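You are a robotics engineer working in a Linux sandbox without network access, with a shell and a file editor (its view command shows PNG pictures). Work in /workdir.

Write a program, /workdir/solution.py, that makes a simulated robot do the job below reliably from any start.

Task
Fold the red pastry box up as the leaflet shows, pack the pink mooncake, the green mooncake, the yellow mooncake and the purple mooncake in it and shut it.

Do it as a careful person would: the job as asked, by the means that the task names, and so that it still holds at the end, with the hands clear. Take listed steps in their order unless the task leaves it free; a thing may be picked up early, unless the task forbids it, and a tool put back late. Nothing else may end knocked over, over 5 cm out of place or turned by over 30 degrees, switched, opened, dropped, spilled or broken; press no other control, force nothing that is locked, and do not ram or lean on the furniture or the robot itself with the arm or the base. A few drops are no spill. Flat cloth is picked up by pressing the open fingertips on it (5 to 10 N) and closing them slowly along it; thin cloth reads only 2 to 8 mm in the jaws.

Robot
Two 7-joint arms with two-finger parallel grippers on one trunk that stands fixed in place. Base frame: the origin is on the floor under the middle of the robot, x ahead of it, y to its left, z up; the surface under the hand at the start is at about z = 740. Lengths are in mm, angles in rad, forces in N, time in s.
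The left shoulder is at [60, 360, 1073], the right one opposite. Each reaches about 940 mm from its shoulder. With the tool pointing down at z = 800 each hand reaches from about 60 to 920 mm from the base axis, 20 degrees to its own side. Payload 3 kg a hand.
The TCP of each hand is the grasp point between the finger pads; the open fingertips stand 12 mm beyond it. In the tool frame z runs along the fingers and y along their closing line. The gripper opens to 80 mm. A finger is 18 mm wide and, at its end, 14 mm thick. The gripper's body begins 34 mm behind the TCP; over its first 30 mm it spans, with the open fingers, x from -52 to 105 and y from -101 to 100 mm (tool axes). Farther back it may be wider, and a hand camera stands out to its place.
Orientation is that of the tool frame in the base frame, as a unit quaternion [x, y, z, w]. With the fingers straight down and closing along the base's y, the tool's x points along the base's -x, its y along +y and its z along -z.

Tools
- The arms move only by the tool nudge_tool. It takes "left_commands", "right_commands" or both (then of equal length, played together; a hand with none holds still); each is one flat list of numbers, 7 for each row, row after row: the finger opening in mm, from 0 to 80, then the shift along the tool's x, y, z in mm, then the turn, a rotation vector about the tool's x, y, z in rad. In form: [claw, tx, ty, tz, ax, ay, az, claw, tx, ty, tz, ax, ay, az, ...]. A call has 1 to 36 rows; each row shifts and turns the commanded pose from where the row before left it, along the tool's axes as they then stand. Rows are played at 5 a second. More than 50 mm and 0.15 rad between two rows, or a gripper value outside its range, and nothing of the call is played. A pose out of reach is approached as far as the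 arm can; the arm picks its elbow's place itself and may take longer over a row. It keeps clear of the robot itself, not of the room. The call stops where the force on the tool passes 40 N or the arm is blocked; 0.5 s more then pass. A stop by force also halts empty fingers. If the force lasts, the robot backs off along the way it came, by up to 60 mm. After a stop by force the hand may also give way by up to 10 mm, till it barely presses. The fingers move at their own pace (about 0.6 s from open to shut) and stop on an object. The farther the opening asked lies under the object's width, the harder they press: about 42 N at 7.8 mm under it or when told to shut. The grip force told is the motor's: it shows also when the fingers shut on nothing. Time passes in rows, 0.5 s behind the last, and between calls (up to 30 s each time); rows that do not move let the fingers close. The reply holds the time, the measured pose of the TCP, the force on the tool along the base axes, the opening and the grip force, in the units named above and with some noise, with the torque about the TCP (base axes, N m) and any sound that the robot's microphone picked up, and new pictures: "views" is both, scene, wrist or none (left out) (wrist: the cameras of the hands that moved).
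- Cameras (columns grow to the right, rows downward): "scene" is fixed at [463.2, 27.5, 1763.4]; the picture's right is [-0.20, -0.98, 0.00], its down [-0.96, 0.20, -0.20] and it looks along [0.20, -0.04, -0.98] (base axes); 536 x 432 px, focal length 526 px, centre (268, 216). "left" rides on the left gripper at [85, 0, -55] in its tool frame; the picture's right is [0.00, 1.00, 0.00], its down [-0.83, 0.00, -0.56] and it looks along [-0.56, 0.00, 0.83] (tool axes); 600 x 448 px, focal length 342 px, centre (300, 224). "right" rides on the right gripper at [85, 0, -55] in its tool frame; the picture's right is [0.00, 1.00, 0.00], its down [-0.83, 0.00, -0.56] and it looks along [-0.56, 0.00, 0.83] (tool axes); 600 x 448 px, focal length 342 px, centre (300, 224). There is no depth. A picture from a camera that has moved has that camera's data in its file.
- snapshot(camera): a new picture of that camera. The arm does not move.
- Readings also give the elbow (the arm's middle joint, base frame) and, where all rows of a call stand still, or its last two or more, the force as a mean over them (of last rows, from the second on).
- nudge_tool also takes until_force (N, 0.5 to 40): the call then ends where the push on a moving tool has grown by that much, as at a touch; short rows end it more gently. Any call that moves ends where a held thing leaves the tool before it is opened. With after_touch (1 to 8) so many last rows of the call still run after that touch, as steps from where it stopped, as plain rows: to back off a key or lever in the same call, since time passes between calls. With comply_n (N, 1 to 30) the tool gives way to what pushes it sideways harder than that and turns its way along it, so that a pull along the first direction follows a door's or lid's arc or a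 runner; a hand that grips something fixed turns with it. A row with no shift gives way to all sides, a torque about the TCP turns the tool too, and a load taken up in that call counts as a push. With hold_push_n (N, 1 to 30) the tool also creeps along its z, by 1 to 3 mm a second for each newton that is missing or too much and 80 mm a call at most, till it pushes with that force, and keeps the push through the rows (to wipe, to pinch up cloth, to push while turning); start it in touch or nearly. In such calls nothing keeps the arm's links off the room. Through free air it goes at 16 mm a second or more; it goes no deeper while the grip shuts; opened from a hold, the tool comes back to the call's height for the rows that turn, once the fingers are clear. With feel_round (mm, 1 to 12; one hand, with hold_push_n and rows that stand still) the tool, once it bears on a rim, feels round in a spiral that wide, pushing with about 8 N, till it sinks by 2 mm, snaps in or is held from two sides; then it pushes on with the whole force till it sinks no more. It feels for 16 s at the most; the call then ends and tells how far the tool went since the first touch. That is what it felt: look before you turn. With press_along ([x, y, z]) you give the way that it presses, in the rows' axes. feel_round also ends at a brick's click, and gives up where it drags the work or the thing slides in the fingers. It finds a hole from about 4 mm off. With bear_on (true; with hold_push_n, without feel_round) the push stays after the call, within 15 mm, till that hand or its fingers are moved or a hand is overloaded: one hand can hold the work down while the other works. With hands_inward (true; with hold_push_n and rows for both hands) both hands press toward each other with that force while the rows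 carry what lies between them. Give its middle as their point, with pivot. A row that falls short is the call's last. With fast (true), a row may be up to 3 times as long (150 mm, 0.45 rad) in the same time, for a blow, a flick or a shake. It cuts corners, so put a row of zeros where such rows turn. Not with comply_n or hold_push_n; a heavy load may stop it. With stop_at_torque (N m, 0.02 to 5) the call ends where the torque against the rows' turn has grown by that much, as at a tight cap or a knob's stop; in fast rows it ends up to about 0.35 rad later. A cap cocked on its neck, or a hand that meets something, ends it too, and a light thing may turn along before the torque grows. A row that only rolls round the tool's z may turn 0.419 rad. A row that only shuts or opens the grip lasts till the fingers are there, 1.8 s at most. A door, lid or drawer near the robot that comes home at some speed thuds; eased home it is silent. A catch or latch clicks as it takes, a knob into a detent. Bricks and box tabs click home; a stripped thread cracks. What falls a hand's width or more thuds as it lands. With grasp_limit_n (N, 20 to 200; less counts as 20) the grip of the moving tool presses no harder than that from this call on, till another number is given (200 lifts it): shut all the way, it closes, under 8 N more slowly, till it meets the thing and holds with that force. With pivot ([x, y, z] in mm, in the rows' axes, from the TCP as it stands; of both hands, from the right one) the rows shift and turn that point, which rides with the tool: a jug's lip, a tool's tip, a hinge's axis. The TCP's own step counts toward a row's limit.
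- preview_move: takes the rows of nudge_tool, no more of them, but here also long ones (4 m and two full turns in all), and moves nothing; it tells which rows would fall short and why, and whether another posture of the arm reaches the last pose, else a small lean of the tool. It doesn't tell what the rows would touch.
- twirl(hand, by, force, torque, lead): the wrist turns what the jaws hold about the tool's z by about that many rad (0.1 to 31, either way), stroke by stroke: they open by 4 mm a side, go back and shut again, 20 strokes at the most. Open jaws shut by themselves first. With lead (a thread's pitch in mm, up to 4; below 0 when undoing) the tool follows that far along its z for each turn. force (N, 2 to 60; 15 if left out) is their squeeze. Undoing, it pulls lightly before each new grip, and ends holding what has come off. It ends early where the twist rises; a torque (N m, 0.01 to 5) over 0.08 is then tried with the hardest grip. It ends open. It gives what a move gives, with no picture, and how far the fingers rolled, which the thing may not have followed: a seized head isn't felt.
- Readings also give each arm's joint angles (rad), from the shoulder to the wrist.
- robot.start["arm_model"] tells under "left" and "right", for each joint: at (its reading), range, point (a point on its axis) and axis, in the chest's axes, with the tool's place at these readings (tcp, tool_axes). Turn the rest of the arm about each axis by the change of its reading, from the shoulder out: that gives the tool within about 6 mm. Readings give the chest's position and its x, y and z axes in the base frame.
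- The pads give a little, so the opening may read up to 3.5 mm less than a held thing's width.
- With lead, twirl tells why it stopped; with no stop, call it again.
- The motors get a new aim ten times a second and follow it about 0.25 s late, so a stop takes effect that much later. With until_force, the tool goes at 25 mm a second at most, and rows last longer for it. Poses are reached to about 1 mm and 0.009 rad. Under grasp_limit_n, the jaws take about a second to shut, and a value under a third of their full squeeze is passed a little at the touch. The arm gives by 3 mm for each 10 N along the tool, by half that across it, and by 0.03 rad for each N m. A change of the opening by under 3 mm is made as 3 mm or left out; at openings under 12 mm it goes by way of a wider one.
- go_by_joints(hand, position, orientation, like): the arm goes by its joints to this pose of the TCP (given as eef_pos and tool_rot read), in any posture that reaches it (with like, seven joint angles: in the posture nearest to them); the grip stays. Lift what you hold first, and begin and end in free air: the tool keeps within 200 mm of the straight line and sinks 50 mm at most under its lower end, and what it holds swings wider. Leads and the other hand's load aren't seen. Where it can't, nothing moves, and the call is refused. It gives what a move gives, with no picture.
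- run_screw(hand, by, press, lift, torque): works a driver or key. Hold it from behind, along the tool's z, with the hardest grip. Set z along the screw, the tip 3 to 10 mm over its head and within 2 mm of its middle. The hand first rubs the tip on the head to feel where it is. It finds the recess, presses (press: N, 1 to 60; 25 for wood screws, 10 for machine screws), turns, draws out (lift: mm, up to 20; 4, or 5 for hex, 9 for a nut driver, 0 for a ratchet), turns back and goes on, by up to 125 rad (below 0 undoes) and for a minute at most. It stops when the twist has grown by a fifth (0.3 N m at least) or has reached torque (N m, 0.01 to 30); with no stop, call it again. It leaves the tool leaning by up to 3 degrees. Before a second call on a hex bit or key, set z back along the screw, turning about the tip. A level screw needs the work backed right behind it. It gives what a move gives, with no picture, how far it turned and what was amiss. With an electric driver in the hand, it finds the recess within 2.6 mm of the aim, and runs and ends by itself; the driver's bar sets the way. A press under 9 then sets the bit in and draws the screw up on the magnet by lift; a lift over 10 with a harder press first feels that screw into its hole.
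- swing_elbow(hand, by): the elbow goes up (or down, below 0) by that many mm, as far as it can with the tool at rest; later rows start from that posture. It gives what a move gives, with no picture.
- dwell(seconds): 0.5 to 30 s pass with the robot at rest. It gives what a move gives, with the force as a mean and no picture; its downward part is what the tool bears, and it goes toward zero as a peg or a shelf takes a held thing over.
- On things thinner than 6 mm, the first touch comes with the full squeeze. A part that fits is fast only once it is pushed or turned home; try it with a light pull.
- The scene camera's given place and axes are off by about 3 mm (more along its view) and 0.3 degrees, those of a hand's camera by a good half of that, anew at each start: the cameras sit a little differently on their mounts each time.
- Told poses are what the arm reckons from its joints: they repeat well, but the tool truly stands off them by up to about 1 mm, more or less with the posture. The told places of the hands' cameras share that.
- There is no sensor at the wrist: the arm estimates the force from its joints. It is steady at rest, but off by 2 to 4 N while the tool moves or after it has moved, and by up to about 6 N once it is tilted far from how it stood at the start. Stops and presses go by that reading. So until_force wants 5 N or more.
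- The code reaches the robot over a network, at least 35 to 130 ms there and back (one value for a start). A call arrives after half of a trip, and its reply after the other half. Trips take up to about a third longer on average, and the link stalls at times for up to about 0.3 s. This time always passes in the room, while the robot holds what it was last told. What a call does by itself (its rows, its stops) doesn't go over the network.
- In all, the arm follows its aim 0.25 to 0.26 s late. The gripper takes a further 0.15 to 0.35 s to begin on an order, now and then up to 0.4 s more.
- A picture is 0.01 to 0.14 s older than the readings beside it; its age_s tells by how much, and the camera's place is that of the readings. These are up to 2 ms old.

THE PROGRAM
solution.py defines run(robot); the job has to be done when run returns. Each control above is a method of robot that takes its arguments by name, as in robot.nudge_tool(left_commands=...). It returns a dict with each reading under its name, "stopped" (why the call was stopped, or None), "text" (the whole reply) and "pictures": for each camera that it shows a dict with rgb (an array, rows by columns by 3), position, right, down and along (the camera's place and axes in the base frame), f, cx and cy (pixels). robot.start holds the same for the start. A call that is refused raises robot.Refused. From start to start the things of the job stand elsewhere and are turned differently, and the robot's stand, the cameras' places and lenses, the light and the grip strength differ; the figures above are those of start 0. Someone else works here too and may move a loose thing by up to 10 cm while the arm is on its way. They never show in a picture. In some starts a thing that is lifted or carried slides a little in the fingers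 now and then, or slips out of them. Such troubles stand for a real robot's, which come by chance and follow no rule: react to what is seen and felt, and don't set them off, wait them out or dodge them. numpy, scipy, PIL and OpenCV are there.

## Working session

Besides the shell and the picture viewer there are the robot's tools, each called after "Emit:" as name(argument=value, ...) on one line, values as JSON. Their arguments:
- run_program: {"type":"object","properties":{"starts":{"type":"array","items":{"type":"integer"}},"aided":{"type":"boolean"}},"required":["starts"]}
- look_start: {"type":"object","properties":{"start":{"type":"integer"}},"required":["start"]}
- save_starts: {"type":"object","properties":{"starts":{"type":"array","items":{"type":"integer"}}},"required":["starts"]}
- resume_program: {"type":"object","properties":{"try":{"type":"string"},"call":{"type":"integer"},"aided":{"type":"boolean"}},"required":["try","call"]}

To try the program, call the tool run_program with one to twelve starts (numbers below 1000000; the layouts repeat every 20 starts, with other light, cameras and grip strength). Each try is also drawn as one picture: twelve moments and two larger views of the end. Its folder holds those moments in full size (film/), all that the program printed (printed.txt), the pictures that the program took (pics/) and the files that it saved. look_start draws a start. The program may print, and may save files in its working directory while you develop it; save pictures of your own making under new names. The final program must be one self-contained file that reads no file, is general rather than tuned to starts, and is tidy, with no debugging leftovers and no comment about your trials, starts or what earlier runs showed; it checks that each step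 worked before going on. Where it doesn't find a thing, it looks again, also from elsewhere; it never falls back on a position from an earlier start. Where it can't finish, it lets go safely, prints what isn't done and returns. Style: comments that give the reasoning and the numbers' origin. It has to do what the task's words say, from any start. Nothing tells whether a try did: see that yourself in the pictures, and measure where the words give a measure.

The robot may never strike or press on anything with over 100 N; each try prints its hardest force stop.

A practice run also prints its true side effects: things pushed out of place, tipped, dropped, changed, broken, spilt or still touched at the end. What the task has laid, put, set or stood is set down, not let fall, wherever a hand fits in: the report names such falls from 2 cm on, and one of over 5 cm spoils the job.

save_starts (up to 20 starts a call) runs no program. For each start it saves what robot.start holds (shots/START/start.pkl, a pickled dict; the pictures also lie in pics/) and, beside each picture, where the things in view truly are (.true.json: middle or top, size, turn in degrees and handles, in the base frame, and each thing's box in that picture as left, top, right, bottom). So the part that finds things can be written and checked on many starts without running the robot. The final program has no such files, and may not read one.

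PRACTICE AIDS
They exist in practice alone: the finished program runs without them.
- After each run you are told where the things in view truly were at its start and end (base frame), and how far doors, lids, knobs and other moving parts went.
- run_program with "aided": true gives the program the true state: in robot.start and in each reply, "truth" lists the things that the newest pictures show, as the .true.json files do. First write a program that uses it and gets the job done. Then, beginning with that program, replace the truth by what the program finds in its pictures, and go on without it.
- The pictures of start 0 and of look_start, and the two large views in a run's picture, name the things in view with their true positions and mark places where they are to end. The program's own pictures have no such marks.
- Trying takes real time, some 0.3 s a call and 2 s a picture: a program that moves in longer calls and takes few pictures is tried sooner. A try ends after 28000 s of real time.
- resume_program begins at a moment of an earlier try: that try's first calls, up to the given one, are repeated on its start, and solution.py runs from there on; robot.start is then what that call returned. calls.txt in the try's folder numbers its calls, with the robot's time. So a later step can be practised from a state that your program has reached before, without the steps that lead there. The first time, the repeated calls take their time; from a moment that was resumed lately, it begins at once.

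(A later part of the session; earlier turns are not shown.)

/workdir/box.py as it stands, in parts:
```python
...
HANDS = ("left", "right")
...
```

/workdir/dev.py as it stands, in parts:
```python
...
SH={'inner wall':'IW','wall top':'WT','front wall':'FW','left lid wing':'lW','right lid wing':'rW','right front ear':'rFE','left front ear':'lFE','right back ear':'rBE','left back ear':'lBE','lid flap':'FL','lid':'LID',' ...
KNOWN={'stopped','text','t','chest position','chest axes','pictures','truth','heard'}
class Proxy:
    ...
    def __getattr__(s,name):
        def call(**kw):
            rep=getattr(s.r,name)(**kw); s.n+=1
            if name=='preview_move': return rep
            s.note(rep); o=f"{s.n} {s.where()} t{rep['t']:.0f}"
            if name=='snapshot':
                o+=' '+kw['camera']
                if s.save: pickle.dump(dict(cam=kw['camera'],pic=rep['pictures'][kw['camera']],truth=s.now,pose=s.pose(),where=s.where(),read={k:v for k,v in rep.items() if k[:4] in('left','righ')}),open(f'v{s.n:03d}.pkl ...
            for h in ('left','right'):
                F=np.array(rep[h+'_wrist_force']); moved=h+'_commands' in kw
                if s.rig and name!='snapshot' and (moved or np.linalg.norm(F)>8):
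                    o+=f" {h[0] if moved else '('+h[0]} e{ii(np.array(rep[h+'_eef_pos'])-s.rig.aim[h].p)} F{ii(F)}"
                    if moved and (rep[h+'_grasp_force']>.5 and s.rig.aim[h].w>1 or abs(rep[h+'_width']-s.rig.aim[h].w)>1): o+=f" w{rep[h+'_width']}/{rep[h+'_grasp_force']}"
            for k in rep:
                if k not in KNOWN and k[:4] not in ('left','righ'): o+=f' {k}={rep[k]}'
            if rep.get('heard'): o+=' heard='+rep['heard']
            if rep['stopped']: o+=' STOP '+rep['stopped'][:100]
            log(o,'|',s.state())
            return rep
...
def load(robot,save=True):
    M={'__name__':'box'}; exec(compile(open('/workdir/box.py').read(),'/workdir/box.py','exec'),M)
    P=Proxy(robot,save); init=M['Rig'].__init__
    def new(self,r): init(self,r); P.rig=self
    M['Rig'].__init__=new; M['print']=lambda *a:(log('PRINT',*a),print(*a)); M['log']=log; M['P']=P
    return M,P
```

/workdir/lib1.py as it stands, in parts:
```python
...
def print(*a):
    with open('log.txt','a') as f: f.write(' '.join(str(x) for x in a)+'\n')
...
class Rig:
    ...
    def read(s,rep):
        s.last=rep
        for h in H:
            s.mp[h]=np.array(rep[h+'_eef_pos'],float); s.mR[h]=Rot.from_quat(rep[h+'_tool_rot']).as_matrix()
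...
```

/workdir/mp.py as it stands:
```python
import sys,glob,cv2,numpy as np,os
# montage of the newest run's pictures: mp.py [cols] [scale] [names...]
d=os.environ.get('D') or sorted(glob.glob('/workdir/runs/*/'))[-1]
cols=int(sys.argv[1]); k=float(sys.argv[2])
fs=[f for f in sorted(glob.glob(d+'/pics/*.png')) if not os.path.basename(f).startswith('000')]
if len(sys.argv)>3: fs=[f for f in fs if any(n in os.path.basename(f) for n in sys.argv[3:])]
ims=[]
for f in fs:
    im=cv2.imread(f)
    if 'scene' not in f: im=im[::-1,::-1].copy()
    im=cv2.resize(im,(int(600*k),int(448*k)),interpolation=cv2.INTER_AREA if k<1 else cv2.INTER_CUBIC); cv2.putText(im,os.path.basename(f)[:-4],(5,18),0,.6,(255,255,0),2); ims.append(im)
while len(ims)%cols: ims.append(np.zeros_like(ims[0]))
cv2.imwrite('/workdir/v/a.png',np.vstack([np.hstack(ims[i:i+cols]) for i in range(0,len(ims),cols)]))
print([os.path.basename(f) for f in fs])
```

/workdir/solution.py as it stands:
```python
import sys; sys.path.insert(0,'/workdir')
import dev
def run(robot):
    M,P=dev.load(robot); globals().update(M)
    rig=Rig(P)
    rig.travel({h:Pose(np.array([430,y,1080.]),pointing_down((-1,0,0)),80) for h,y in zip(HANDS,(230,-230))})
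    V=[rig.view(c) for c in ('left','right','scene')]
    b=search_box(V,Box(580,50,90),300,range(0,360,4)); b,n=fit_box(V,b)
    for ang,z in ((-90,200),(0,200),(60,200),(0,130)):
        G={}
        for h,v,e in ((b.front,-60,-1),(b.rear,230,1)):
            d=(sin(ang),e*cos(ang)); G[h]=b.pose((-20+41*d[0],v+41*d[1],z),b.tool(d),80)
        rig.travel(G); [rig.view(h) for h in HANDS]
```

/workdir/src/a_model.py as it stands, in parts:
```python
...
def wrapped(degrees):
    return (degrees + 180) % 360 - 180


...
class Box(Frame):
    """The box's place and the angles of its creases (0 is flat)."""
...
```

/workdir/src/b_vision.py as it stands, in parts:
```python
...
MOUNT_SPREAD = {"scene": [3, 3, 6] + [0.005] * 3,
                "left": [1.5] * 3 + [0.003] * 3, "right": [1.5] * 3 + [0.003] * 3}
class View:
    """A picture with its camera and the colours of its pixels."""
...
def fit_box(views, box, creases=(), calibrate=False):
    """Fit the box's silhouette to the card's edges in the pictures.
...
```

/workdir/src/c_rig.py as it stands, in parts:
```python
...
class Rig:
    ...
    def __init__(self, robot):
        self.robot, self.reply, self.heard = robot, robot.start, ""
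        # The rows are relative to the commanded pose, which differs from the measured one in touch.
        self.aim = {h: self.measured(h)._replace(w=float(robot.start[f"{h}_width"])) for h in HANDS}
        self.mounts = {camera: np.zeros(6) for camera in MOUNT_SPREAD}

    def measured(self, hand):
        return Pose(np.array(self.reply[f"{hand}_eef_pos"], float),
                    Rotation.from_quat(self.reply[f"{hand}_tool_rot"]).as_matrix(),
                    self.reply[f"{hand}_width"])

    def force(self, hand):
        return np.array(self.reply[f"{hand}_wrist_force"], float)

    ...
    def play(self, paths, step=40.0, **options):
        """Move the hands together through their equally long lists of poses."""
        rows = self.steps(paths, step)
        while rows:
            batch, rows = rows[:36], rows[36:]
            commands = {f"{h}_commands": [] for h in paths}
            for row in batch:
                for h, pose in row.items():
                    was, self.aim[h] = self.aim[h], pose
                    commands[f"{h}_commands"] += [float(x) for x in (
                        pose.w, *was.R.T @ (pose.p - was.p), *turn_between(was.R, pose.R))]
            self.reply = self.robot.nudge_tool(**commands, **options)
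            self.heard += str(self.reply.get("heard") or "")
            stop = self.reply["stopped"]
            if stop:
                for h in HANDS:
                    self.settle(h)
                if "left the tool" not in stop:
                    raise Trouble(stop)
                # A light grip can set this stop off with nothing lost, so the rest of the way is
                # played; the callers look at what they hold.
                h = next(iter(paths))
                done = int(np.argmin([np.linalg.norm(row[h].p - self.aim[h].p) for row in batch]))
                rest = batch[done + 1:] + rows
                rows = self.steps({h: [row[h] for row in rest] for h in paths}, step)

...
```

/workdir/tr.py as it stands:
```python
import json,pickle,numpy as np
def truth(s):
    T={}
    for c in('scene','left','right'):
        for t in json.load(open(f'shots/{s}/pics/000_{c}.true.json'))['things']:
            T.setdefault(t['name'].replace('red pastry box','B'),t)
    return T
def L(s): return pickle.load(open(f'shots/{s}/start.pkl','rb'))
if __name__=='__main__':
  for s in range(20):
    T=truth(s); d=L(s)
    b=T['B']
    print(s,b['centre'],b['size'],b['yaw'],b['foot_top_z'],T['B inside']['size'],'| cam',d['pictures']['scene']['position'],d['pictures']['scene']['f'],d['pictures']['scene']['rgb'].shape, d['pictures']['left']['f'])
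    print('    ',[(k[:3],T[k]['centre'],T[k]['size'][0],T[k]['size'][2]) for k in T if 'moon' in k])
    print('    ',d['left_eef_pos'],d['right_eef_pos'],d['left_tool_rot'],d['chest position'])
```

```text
                        ~~~~~~~~~~~~~~~~~~~^^^^^^^^^^^^^^^
  File "/workdir/dev.py", line 50, in call
    s.note(rep); o=f"{s.n} {s.where()} t{rep['t']:.0f}"
                                         ~~~^^^^^
KeyError: 't'

start 19: the program crashed; ended at 3 s after 2 calls; force stops 0; side effects: none; picture: runs/054_start19/film.png
truly, at the start (base frame, mm): red pastry box middle [548.0, 89.0, 750.0], turned 25.0 degrees; pink mooncake middle [488.0, 483.0, 760.0], turned -124.0 degrees; red pastry box inside top [548.0, 91.0, 752.0], turned 25.0 degrees; green mooncake middle [464.0, -190.0, 760.0], turned 136.0 degrees; yellow mooncake middle [685.0, 254.0, 760.0], turned -88.0 degrees; purple mooncake middle [676.0, -165.0, 760.0], turned -101.0 degrees; red pastry box inner wall middle [619.0, -63.0, 750.0], turned to 0.0 degrees (shut 90.0, open 0.0); red pastry box lid middle [460.0, 281.0, 750.0], turned to -0.0 degrees (shut 90.0, open 0.0); red pastry box wall top middle [606.0, -36.0, 750.0], turned to -0.0 degrees (shut 90.0, open 0.0); red pastry box left lid wing middle [375.0, 245.0, 750.0], turned to 0.0 degrees (shut 90.0, open 0.0); red pastry box lid flap middle [419.0, 370.0, 750.0], turned to 0.0 degrees (shut 90.0, open 0.0); red pastry box back wall middle [503.0, 187.0, 750.0], turned to -0.0 degrees (shut 90.0, open 0.0); red pastry box right lid wing middle [543.0, 323.0, 750.0], turned to 0.0 degrees (shut 90.0, open 0.0); red pastry box front wall middle [594.0, -9.0, 750.0], turned to -0.0 degrees (shut 90.0, open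 0.0); red pastry box left back ear middle [410.0, 144.0, 750.0], turned to 0.0 degrees (shut 90.0, open 0.0); red pastry box right front ear middle [687.0, 35.0, 750.0], turned to -0.0 degrees (shut 90.0, open 0.0)
truly, at the end (base frame, mm): red pastry box middle [548.0, 89.0, 750.0], turned 25.0 degrees; pink mooncake middle [488.0, 483.0, 760.0], turned -124.0 degrees; red pastry box inside top [548.0, 91.0, 752.0], turned 25.0 degrees; green mooncake middle [464.0, -190.0, 760.0], turned 136.0 degrees; yellow mooncake middle [685.0, 254.0, 760.0], turned -88.0 degrees; purple mooncake middle [676.0, -165.0, 760.0], turned -101.0 degrees; red pastry box left lid wing middle [375.0, 245.0, 750.0], turned to 0.0 degrees (shut 90.0, open 0.0); red pastry box lid middle [460.0, 281.0, 750.0], turned to -0.0 degrees (shut 90.0, open 0.0); red pastry box back wall middle [503.0, 187.0, 750.0], turned to -0.0 degrees (shut 90.0, open 0.0); red pastry box left back ear middle [410.0, 144.0, 750.0], turned to 0.0 degrees (shut 90.0, open 0.0); red pastry box lid flap middle [419.0, 370.0, 750.0], turned to 0.0 degrees (shut 90.0, open 0.0); red pastry box right lid wing middle [543.0, 323.0, 750.0], turned to 0.0 degrees (shut 90.0, open 0.0); red pastry box right back ear middle [597.0, 230.0, 750.0], turned to 0.0 degrees (shut 90.0, open 0.0); maple pastry board middle [531.0, 104.0, 744.0], turned -89.0 degrees; red pastry box left side middle [455.0, 46.0, 750.0], turned to -0.0 degrees (shut 90.0, open 0.0); red pastry box left front ear middle [500.0, -52.0, 750.0], turned to -0.0 degrees (shut 90.0, open 0.0)
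truly, parts that move: red pastry box inner wall turns from 90 (shut) to 0 (open) degrees: 0 at the start, 0 to 0 on the way, 0 at the end; red pastry box lid turns from 90 (shut) to 0 (open) degrees: -0 at the start, -0 to -0 on the way, -0 at the end; red pastry box wall top turns from 90 (shut) to 0 (open) degrees: -0 at the start, -0 to -0 on the way, -0 at the end; red pastry box left lid wing turns from 90 (shut) to 0 (open) degrees: 0 at the start, 0 to 0 on the way, 0 at the end; red pastry box lid flap turns from 90 (shut) to 0 (open) degrees: 0 at the start, 0 to 0 on the way, 0 at the end; red pastry box back wall turns from 90 (shut) to 0 (open) degrees: -0 at the start, -0 to -0 on the way, -0 at the end; red pastry box right lid wing turns from 90 (shut) to 0 (open) degrees: 0 at the start, 0 to 0 on the way, 0 at the end; red pastry box front wall turns from 90 (shut) to 0 (open) degrees: -0 at the start, -0 to -0 on the way, -0 at the end
Traceback (most recent call last):
  File "solution.py", line 7, in run
    V=[rig.view(c) for c in ('left','right','scene')]
       ~~~~~~~~^^^
  File "/workdir/box.py", line 489, in view
    return View(camera, self.robot.snapshot(camera=camera)["pictures"][camera],
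                        ~~~~~~~~~~~~~~~~~~~^^^^^^^^^^^^^^^
  File "/workdir/dev.py", line 50, in call
    s.note(rep); o=f"{s.n} {s.where()} t{rep['t']:.0f}"
                                         ~~~^^^^^
KeyError: 't'

start 4: the program crashed; ended at 3 s after 2 calls; force stops 0; side effects: none; picture: runs/054_start4/film.png
truly, at the start (base frame, mm): red pastry box middle [607.0, 71.0, 750.0], turned -179.0 degrees; pink mooncake middle [585.0, 373.0, 756.0], turned 74.0 degrees; red pastry box inside top [607.0, 69.0, 752.0], turned -179.0 degrees; green mooncake middle [529.0, -367.0, 760.0], turned -157.0 degrees; yellow mooncake middle [723.0, 259.0, 760.0], turned -11.0 degrees; purple mooncake middle [735.0, -360.0, 760.0], turned -86.0 degrees; red pastry box lid flap middle [612.0, -239.0, 750.0], turned to 0.0 degrees (shut 90.0, open 0.0); red pastry box inner wall middle [604.0, 238.0, 750.0], turned to 0.0 degrees (shut 90.0, open 0.0); red pastry box wall top middle [605.0, 209.0, 750.0], turned to -0.0 degrees (shut 90.0, open 0.0); red pastry box front wall middle [605.0, 179.0, 750.0], turned to -0.0 degrees (shut 90.0, open 0.0); red pastry box right front ear middle [502.0, 176.0, 750.0], turned to -0.0 degrees (shut 90.0, open 0.0); red pastry box lid middle [611.0, -140.0, 750.0], turned to 0.0 degrees (shut 90.0, open 0.0); red pastry box right lid wing middle [518.0, -145.0, 750.0], turned to 0.0 degrees (shut 90.0, open 0.0); red pastry box left lid wing middle [703.0, -142.0, 750.0], turned to 0.0 degrees (shut 90.0, open 0.0); red pastry box left front ear middle [708.0, 180.0, 750.0], turned to -0.0 degrees (shut 90.0, open 0.0); red pastry box right side middle [504.0, 69.0, 750.0], turned to -0.0 degrees (shut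 90.0, open 0.0)
truly, at the end (base frame, mm): red pastry box middle [607.0, 71.0, 750.0], turned -179.0 degrees; pink mooncake middle [585.0, 373.0, 756.0], turned 74.0 degrees; red pastry box inside top [607.0, 69.0, 752.0], turned -179.0 degrees; green mooncake middle [529.0, -367.0, 760.0], turned -157.0 degrees; yellow mooncake middle [723.0, 259.0, 760.0], turned -11.0 degrees; purple mooncake middle [735.0, -360.0, 760.0], turned -86.0 degrees; red pastry box right front ear middle [502.0, 176.0, 750.0], turned to -0.0 degrees (shut 90.0, open 0.0); red pastry box right lid wing middle [518.0, -145.0, 750.0], turned to 0.0 degrees (shut 90.0, open 0.0); red pastry box inner wall middle [604.0, 238.0, 750.0], turned to 0.0 degrees (shut 90.0, open 0.0); red pastry box wall top middle [605.0, 209.0, 750.0], turned to -0.0 degrees (shut 90.0, open 0.0); red pastry box right side middle [504.0, 69.0, 750.0], turned to -0.0 degrees (shut 90.0, open 0.0); red pastry box lid flap middle [612.0, -239.0, 750.0], turned to 0.0 degrees (shut 90.0, open 0.0); red pastry box front wall middle [605.0, 179.0, 750.0], turned to -0.0 degrees (shut 90.0, open 0.0); red pastry box lid middle [611.0, -140.0, 750.0], turned to 0.0 degrees (shut 90.0, open 0.0); red pastry box right back ear middle [506.0, -39.0, 750.0], turned to 0.0 degrees (shut 90.0, open 0.0); red pastry box back wall middle [609.0, -37.0, 750.0], turned to -0.0 degrees (shut 90.0, open 0.0)
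truly, parts that move: red pastry box lid flap turns from 90 (shut) to 0 (open) degrees: 0 at the start, 0 to 0 on the way, 0 at the end; red pastry box inner wall turns from 90 (shut) to 0 (open) degrees: 0 at the start, 0 to 0 on the way, 0 at the end; red pastry box wall top turns from 90 (shut) to 0 (open) degrees: -0 at the start, -0 to -0 on the way, -0 at the end; red pastry box front wall turns from 90 (shut) to 0 (open) degrees: -0 at the start, -0 to -0 on the way, -0 at the end; red pastry box right front ear turns from 90 (shut) to 0 (open) degrees: -0 at the start, -0 to -0 on the way, -0 at the end; red pastry box lid turns from 90 (shut) to 0 (open) degrees: 0 at the start, 0 to 0 on the way, 0 at the end; red pastry box right lid wing turns from 90 (shut) to 0 (open) degrees: 0 at the start, 0 to 0 on the way, 0 at the end; red pastry box left lid wing turns from 90 (shut) to 0 (open) degrees: 0 at the start, 0 to 0 on the way, 0 at the end
Traceback (most recent call last):
  File "solution.py", line 7, in run
    V=[rig.view(c) for c in ('left','right','scene')]
       ~~~~~~~~^^^
  File "/workdir/box.py", line 489, in view
    return View(camera, self.robot.snapshot(camera=camera)["pictures"][camera],
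                        ~~~~~~~~~~~~~~~~~~~^^^^^^^^^^^^^^^
  File "/workdir/dev.py", line 50, in call
    s.note(rep); o=f"{s.n} {s.where()} t{rep['t']:.0f}"
                                         ~~~^^^^^
KeyError: 't'
```

```bash
cd /workdir; python3 - <<'E'
import re
s=open('dev.py').read()
s=s.replace("""t{rep['t']:.0f}\"""","""t{rep.get('t',0):.0f}\"""")
s=s.replace("""            for h in ('left','right'):
                F=""","""            for h in ('left','right') if name!='snapshot' else ():
                F=""")
open('dev.py','w').write(s)
s=open('src/c_rig.py').read()
s=s.replace("""self.measured(h)._replace(w=float(robot.start[f"{h}_width"])) for h in HANDS}""","""self.measured(h)._replace(w=80.0) for h in HANDS}""")
open('src/c_rig.py','w').write(s)
E
cat src/[a-c]_*.py > box.py
cat > mock.py <<'E'
# smoke test: kinematic stand-in that replays a saved start's pictures
import sys,os,numpy as np,runpy
from scipy.spatial.transform import Rotation as R
from tr import L
class Mock:
    class Refused(Exception): pass
    def __init__(s,n):
        s.start=L(n); s.t=0; s.p={h:np.array(s.start[h+'_eef_pos']) for h in('left','right')}; s.R={h:R.from_quat(s.start[h+'_tool_rot']) for h in s.p}; s.w={h:80 for h in s.p}
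    def rep(s):
        r={'t':s.t,'stopped':None}
        for h in s.p: r.update({h+'_eef_pos':s.p[h].tolist(),h+'_tool_rot':s.R[h].as_quat().tolist(),h+'_width':s.w[h],h+'_grasp_force':0,h+'_wrist_force':[0,0,0]})
        return r
    def nudge_tool(s,**kw):
        for h in s.p:
            for r in np.reshape(kw.get(h+'_commands',[]),(-1,7)):
                assert 0<=r[0]<=80 and np.linalg.norm(r[1:4])<=50 and np.linalg.norm(r[4:])<=.15,r
                s.p[h]=s.p[h]+s.R[h].apply(r[1:4]); s.R[h]=s.R[h]*R.from_rotvec(r[4:]); s.w[h]=r[0]
        return s.rep()
    def dwell(s,seconds): return s.rep()
    def snapshot(s,camera): return {'pictures':{camera:s.start['pictures'][camera]},'stopped':None}
if __name__=='__main__':
    m=Mock(3); os.makedirs('/tmp/mock',exist_ok=True); os.chdir('/tmp/mock'); os.system('rm -f /tmp/mock/*')
    runpy.run_path('/workdir/solution.py')['run'](m); print(open('log.txt').read()[-1200:])
E
python3 mock.py
```

```text
1 travel:555 t0 l e0,0,0 F0,0,0 r e0,0,0 F0,0,0 | 
2  t0 left | 
3  t0 right | 
4  t0 scene | 
5 travel:555 t0 l e0,0,0 F0,0,0 r e0,0,0 F0,0,0 | 
6  t0 left | 
7  t0 right | 
8 travel:555 t0 l e0,0,0 F0,0,0 r e0,0,0 F0,0,0 | 
9  t0 left | 
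10  t0 right | 
11 travel:555 t0 l e0,0,0 F0,0,0 r e0,0,0 F0,0,0 | 
12  t0 left | 
13  t0 right | 
14 travel:555 t0 l e0,0,0 F0,0,0 r e0,0,0 F0,0,0 | 
15  t0 left | 
16  t0 right | 
```

Emit:
run_program(starts=[5], aided=true)

```text
start 5: the program ran to its end; ended at 18 s after 16 calls; force stops 0; side effects: none; picture: runs/055_start5/film.png
truly, at the start (base frame, mm): red pastry box middle [562.0, 80.0, 750.0], turned -179.0 degrees; pink mooncake middle [520.0, 307.0, 760.0], turned -91.0 degrees; red pastry box inside top [562.0, 79.0, 752.0], turned -179.0 degrees; green mooncake middle [597.0, -290.0, 760.0], turned 36.0 degrees; yellow mooncake middle [818.0, 183.0, 751.0], turned -34.0 degrees; purple mooncake middle [698.0, -333.0, 760.0], turned 116.0 degrees; red pastry box inner wall middle [558.0, 248.0, 750.0], turned to 0.0 degrees (shut 90.0, open 0.0); red pastry box lid flap middle [568.0, -229.0, 750.0], turned to 0.0 degrees (shut 90.0, open 0.0); red pastry box wall top middle [559.0, 218.0, 750.0], turned to -0.0 degrees (shut 90.0, open 0.0); red pastry box front wall middle [559.0, 188.0, 750.0], turned to -0.0 degrees (shut 90.0, open 0.0); red pastry box right lid wing middle [474.0, -136.0, 750.0], turned to 0.0 degrees (shut 90.0, open 0.0); red pastry box right front ear middle [456.0, 186.0, 750.0], turned to -0.0 degrees (shut 90.0, open 0.0); red pastry box lid middle [566.0, -131.0, 750.0], turned to 0.0 degrees (shut 90.0, open 0.0); red pastry box left front ear middle [662.0, 190.0, 750.0], turned to -0.0 degrees (shut 90.0, open 0.0); red pastry box left lid wing middle [659.0, -132.0, 750.0], turned to 0.0 degrees (shut 90.0, open 0.0); red pastry box right side middle [459.0, 78.0, 750.0], turned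 to -0.0 degrees (shut 90.0, open 0.0)
truly, at the end (base frame, mm): red pastry box middle [562.0, 80.0, 750.0], turned -179.0 degrees; red pastry box inside top [562.0, 79.0, 752.0], turned -179.0 degrees; green mooncake middle [597.0, -290.0, 760.0], turned 36.0 degrees; yellow mooncake middle [818.0, 183.0, 751.0], turned -34.0 degrees; red pastry box front wall middle [559.0, 188.0, 750.0], turned to -0.0 degrees (shut 90.0, open 0.0); red pastry box lid flap middle [568.0, -229.0, 750.0], turned to 0.0 degrees (shut 90.0, open 0.0); red pastry box wall top middle [559.0, 218.0, 750.0], turned to -0.0 degrees (shut 90.0, open 0.0); red pastry box lid middle [566.0, -131.0, 750.0], turned to 0.0 degrees (shut 90.0, open 0.0); red pastry box inner wall middle [558.0, 248.0, 750.0], turned to 0.0 degrees (shut 90.0, open 0.0); red pastry box right front ear middle [456.0, 186.0, 750.0], turned to -0.0 degrees (shut 90.0, open 0.0); red pastry box right lid wing middle [474.0, -136.0, 750.0], turned to 0.0 degrees (shut 90.0, open 0.0); red pastry box left lid wing middle [659.0, -132.0, 750.0], turned to 0.0 degrees (shut 90.0, open 0.0); red pastry box left front ear middle [662.0, 190.0, 750.0], turned to -0.0 degrees (shut 90.0, open 0.0); red pastry box right side middle [459.0, 78.0, 750.0], turned to -0.0 degrees (shut 90.0, open 0.0); red pastry box left side middle [665.0, 82.0, 750.0], turned to -0.0 degrees (shut 90.0, open 0.0); red pastry box back wall middle [564.0, -28.0, 750.0], turned to -0.0 degrees (shut 90.0, open 0.0)
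truly, parts that move: red pastry box inner wall turns from 90 (shut) to 0 (open) degrees: 0 at the start, 0 to 0 on the way, 0 at the end; red pastry box lid flap turns from 90 (shut) to 0 (open) degrees: 0 at the start, 0 to 0 on the way, 0 at the end; red pastry box wall top turns from 90 (shut) to 0 (open) degrees: -0 at the start, -0 to -0 on the way, -0 at the end; red pastry box front wall turns from 90 (shut) to 0 (open) degrees: -0 at the start, -0 to -0 on the way, -0 at the end; red pastry box right lid wing turns from 90 (shut) to 0 (open) degrees: 0 at the start, 0 to 0 on the way, 0 at the end; red pastry box right front ear turns from 90 (shut) to 0 (open) degrees: -0 at the start, -0 to -0 on the way, -0 at the end; red pastry box lid turns from 90 (shut) to 0 (open) degrees: 0 at the start, 0 to 0 on the way, 0 at the end; red pastry box left front ear turns from 90 (shut) to 0 (open) degrees: -0 at the start, -0 to -0 on the way, -0 at the end
```

```bash
cd /workdir; ./lg; python3 mp.py 4 .55 >/dev/null
```

```text
/workdir/runs/055_start5/
1 travel:555 t2 l e0,0,0 F1,1,1 r e0,0,0 F2,-1,-1 | box=562,80,750,181,t0 pi=520,307,760,t0 gr=597,-290,760,t0 ye=818,183,751,t0 pu=698,-333,760,t0
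2  t0 left taken= | 
3  t0 right taken= | 
4  t0 scene taken= | 
5 travel:555 t6 l e0,-1,0 F0,1,2 r e0,0,0 F4,1,-1 | 
6  t0 left taken= | 
7  t0 right taken= | 
8 travel:555 t11 l e0,1,0 F0,-1,0 r e0,0,0 F4,0,-1 | 
9  t0 left taken= | 
10  t0 right taken= | 
11 travel:555 t14 l e0,-1,0 F0,2,0 r e0,0,0 F2,-1,0 | 
12  t0 left taken= | 
13  t0 right taken= | 
14 travel:555 t17 l e0,0,0 F1,2,2 r e0,0,-1 F2,1,1 | 
15  t0 left taken= | 
16  t0 right taken= | 
```

View /workdir/v/a.png

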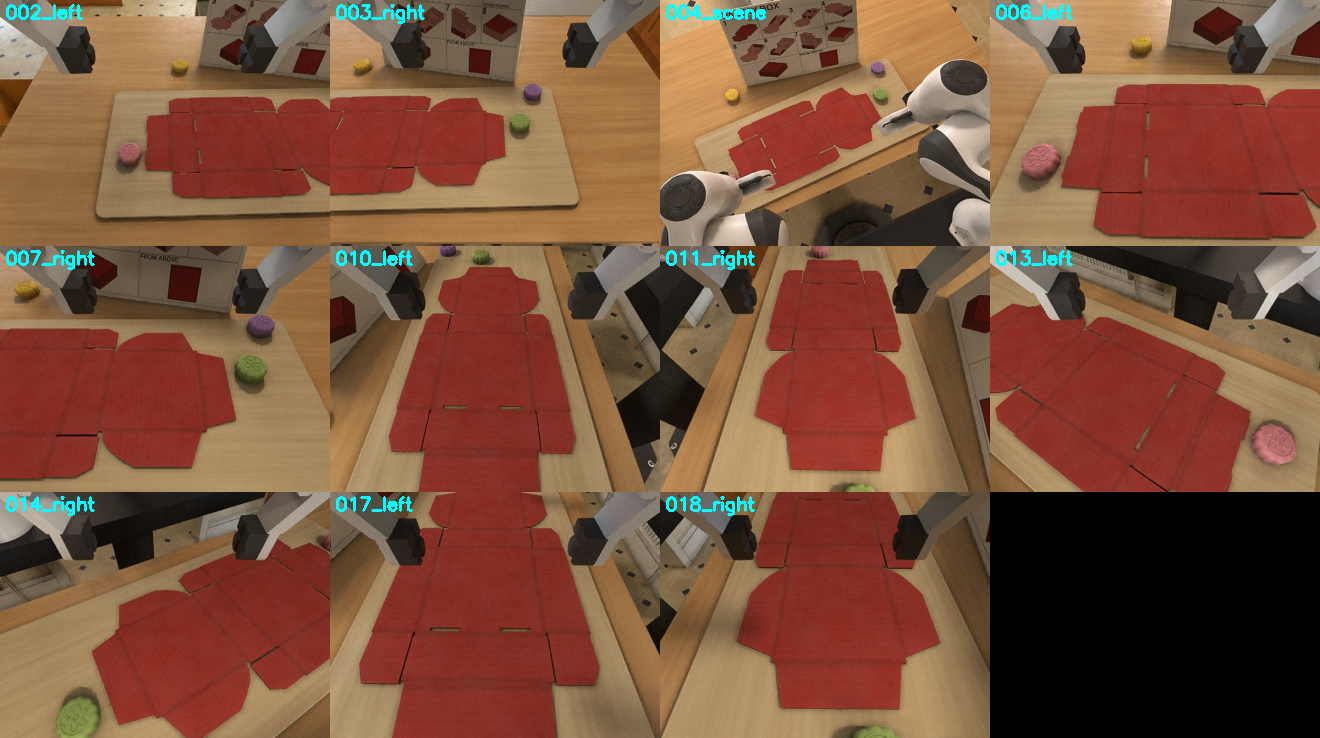

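```bash
cd /workdir; sed -i "s/'truth','heard'}/'truth','heard','taken'}/" dev.py; cat > tc.py <<'E'
import glob,pickle,sys,time
exec(open('src/a_model.py').read()+open('src/b_vision.py').read())
np.set_printoptions(precision=1,suppress=True,linewidth=200)
for d in sorted(glob.glob(sys.argv[1])):
    D=[pickle.load(open(f,'rb')) for f in sorted(glob.glob(d+'/v*.pkl'))]
    P=np.array([x['pose'] for x in D if x['pose'] is not None]); P[:,2]=wrapped(P[:,2]); tp=P.mean(0)
    for name,idx in (('raw',None),('all',range(len(D))),('A+0',(0,1,2,5,6)),('A+0+60',(0,1,2,5,6,7,8)),('nosc',(0,1,5,6,7,8)),('-90,0,60',(3,4,5,6,7,8))):
        M={c:np.zeros(6) for c in MOUNT_SPREAD}; V=[View(x['cam'],x['pic'],M[x['cam']]) for x in D]; b=Box(*tp)
        t=time.time()
        if idx is not None: b,n=fit_box([V[i] for i in idx],b,calibrate=True)
        print(name,b.place-tp,'%.1fs'%(time.time()-t),M['left']*[1,1,1,1e3,1e3,1e3],M['right']*[1,1,1,1e3,1e3,1e3],'\n    ',*[fit_box([v],b)[0].place[:2]-tp[:2] for v in V])
E
python3 tc.py 'runs/055*'
```

```text
raw [0. 0. 0.] 0.0s [0. 0. 0. 0. 0. 0.] [0. 0. 0. 0. 0. 0.] 
     [-0.9  1. ] [3.7 0.7] [6.4 4.8] [-1.   0.6] [4.1 0.4] [-0.7  2.7] [-1.  4.] [0.8 3.1] [-4.   1.5] [-0.6  3.1] [-0.5  4.1]
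all [0.3 0.4 0.3] 0.6s [-0.7 -1.8  0.2 -0.8 -0.2  0.2] [ 0.7  3.3  3.   0.7  0.  -0.9] 
     [0.6 1.6] [0.4 0.1] [0.4 0.4] [0.4 1.5] [ 0.6 -0.5] [0.2 1.2] [ 0. -0.] [0.1 1.8] [-0.2  0.1] [0.2 1.6] [ 0.3 -0. ]
A+0 [0.3 0.8 0.4] 0.3s [-1.  -1.7  0.1 -1.   0.4  1. ] [ 1.3  2.3  3.  -0.6 -1.2 -0.4] 
     [0.6 1.5] [0.6 0.1] [0.4 0.8] [0.3 1.5] [ 1.  -0.8] [0.2 1.4] [-0.   0.5] [0.2 1.8] [-0.7  0.5] [0.3 1.7] [0.3 0.6]
A+0+60 [0.4 0.6 0.3] 0.4s [-1.4 -1.7  0.2 -0.8  0.9  0.2] [ 1.2  3.1  3.2  0.6 -0.7 -1.2] 
     [0.5 1.7] [ 0.6 -0.1] [0.4 0.6] [0.3 1.8] [ 0.8 -0.9] [0.4 1.3] [0.3 0.1] [0.2 1.6] [-0.1  0.3] [0.5 1.7] [0.6 0.1]
nosc [0.4 0.6 0.3] 0.3s [-1.4 -1.7  0.2 -0.8  0.9  0.2] [ 1.2  3.1  3.2  0.6 -0.7 -1.2] 
     [0.5 1.7] [ 0.6 -0.1] [6.4 4.8] [0.3 1.8] [ 0.8 -0.9] [0.4 1.3] [0.2 0.1] [0.2 1.6] [-0.1  0.3] [0.5 1.7] [0.6 0.1]
-90,0,60 [0.2 0.3 0.3] 0.3s [-0.2 -1.4  0.1 -0.2 -1.5 -0. ] [ 0.5  3.7  3.   1.5  0.6 -0.9] 
     [0.6 1.8] [ 0.4 -0. ] [6.4 4.8] [0.3 1.4] [ 0.5 -0.6] [0.1 1.3] [ 0.1 -0.1] [0.2 1.8] [-0.  0.] [0.1 1.8] [ 0.4 -0.2]
```

```bash
cd /workdir; for r in 024 025 026 027 028; do echo == $r; grep -h -E "twist|FE=|BE=" runs/$r*/log.txt | cut -c1-20,60-190 | head -9; done; grep -l "click" runs/*/log.txt; grep -h -B8 -A6 "click" runs/*/log.txt | cut -c1-150 | grep -v "^  "; cat $(dirname $(grep -l "click" runs/*/log.txt))/solution.py | head -30
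```

```text
== 024
     scene | rFE=82 751,179,t0
off t=145 r e-1,0,-1
    ears scene | rFE112,751,179,t0
    held right | rFE112,750,179,t0
prise t=170 l e0,1,086
open t=173 l e-1,0,0E=88 lFE=89
over t=174 l e0,0,0 
flat t=176 l e0,1,0 FE=91
down t=177 l e0,-1,1 rS=90 lS=90
== 025
down t=179 l e0,1,-1-0.8 -3.5 22.4]) | IW=50 WT=98 FW=90 rFE=91 lFE=90 rBE=80 lBE=81 rS=90 lS=90 box=548,109,750,180,t0
== 026
    s left | IW=109 lS=90 box=549,111,750,179,t0
== 027
    s left | IW=98 WS=90 box=549,111,751,179,t0
== 028
    s left | IW=98 WS=90 box=549,111,751,179,t0
runs/026_start3/log.txt
down t=185 l e0,0,2 F-2,5,5 (r d[0. 0. 0.] F[ 2.2 -2.9 21.3]) | 
[]
down t=186 l e0,0,4 F-4,6,13 (r d[0. 0. 0.] F[ 2.5 -2.6 21. ]) | 
[]
down t=187 l e0,0,7 F-6,7,19 (r d[-0.3  0.   0. ] F[ 2.2 -2.9 20.9]) | IW=104 WT=76
[]
down t=188 l e0,0,8 F-6,6,23 (r d[-0.3 -0.1  0. ] F[ 2.3 -2.7 20.8]) heard=click, click | IW=100 WT=80
['heard: click, click']
down t=189 l e0,0,11 F-8,8,28 (r d[-0.2 -0.1  0. ] F[ 2.7 -2.8 20.5]) | 
[]
open t=191 l e0,-1,-1 F1,0,-2 w24.3,0.0 (r d[-0.2 -0.1  0. ] F[ 1.5 -3.4 20.3]) | IW=98
import sys
sys.path.insert(0,'/workdir')
from job import *
def run(robot):
    g=Rig(robot); F='left'; L='right'; b=Box([549,111],179); g.goon=1; g.other=1; g.snap(F,'s')
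    R=b.R((-1,0)); sg=np.sign(R[:,1]@b.v)
    for z in (12,9,6,3,0):
        g.go(F,b.pose((0,-78,z),R,0),step=1.5,tag='down'); g.snap(F)
        print([l for l in g.last['text'].split('\n') if not l.startswith(('left','right','chest','t:'))])
    g.go(F,*[b.pose((0,-78,14),R,24)]*4,b.pose((0,-78,90),R,24),tag='open'); g.snap(F); g.snap()
```

```bash
cd /workdir; for r in 019 020 021 022 023; do echo == $r; grep -h -E "twist|FE=|BE=" runs/$r*/log.txt | sed 's/ [lr] e[-0-9,]* F[-0-9,]*//' | cut -c1-120 | head -7; done; for r in 025 027 028; do echo == $r; tail -n +4 runs/$r*/solution.py | cut -c1-220; done; grep -h -E "IW=|WT=" runs/02[78]*/log.txt | sed 's/(r d.*)//' | cut -c1-130
```

```text
== 019
overfold160 t=31 | rFE=-17 rBE=-17 rS=145
dwell t=33 -6,5,13 6,1,25 | rFE=-27 rBE=-27 rS=148
dwell t=37 -5,4,11 6,1,25 | rFE=-33 rBE=-34 rS=150
off t=39 | rFE=-14 rBE=-14 rS=88
overfold172 t=45 | rFE=-31 rBE=-32 rS=151
dwell t=47 -6,4,20 5,0,25 | rFE=-53 rBE=-54 rS=156
dwell t=50 -2,2,14 5,0,25 | rFE=-74 rBE=-74 rS=161
== 020
== 021
twist [-49, 120]
twist [165, 12]
twist [27, -141]
twist [-14, 144]
== 022
overfold t=24 | rFE=-12 rBE=-12 LID=0 rS=144 box=591,114,750,179,t0
dwell t=29 -5,1,14 7,1,27 | rFE=-33 rBE=-33 rS=150
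off t=31 | rFE=-13 rBE=-13 rS=87
overfold t=53 | lFE=-8 lBE=-8 LID=0 BW=-0 lS=142 box=546,113,750,179,t0
dwell t=58 -1,2,15 -2,-4,31 | lFE=-25 lBE=-26 lS=147
off t=61 | lFE=-9 lBE=-9 lS=85
twist [-49, 121]
== 023
overfold t=28 | rFE=-31 rBE=-32 LID=0 rS=150 box=590,114,750,179,t0
dwell t=31 -2,0,12 6,-1,27 | rFE=-61 rBE=-61 rS=158
off t=34 | rFE=-28 rBE=-28 rS=91
overfold t=60 | lFE=-24 lBE=-24 LID=0 BW=-0 lS=148 box=547,113,750,179,t0
dwell t=63 0,1,18 -1,-4,31 | lFE=-36 lBE=-37 lS=151
off t=66 | lFE=-14 lBE=-14 lS=88
twist [-61, 121]
== 025
def run(robot):
    g=Rig(robot); F='left'; L='right'; b=Box([549,110],179); g.goon=1; g.other=1
    R=b.R((-1,0)); sg=np.sign(R[:,1]@b.v)
    C=lambda v,z,w=0: b.pose((0,v,z),R,w,at=(0,sg*(w/2+13.5),12))
    g.go(F,C(-33,14,40),step=6,tag='down'); g.snap(F)
    g.go(F,*[b.pose((0,-70,14),R,26)]*3,tag='close'); g.snap(F)
    g.go(F,*[b.pose((0,-73,14),R,0)]*6,tag='close'); g.snap(F)
    g.go(F,*[b.pose((0,-77,14),R,0)]*6,tag='close'); g.snap(F)
    dw(g,2); print(g.last['text'])
    g.go(F,*[b.pose((0,-78,14),R,24)]*4,b.pose((0,-78,90),R,24),tag='open'); g.snap(F); g.snap()
== 027
def run(robot):
    g=Rig(robot); F='left'; L='right'; b=Box([549,110],179); g.snap(F,'s')
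    R=b.R((-1,0))
    g.go(F,b.pose((0,-78,15),R,30),tag='down')
    g.go(F,b.pose((0,-78,-2),R,30),step=2,tag='press'); g.snap(F)
    g.go(F,b.pose((0,-78,90),R,0),tag='open'); g.snap(F)
    release(g,L,120)
    wings(g)
== 028
def run(robot):
    g=Rig(robot); F='left'; L='right'; b=Box([549,110],179); g.snap(F,'s')
    R=b.R((-1,0))
    g.go(F,b.pose((0,-78,15),R,30),tag='down')
    g.go(F,b.pose((0,-78,-2),R,30),step=2,tag='press'); g.snap(F)
    g.go(F,b.pose((0,-78,90),R,30),tag="open"); g.snap(F)
    release(g,L,120)
    wings(g)
    s left | IW=98 WT=81 FW=90 rFE=90 rBE=80 lBE=81 rS=90 lS=90 box=549,111,751,179,t0
press t=195 l e1,-1,12 F-10,1,30 w30.5,0.1 | IW=89 WT=90
    s left | IW=98 WT=81 FW=90 rFE=90 rBE=80 lBE=81 rS=90 lS=90 box=549,111,751,179,t0
press t=195 l e1,-2,12 F-10,1,28 w30.5,0.0 | IW=90 WT=90
```

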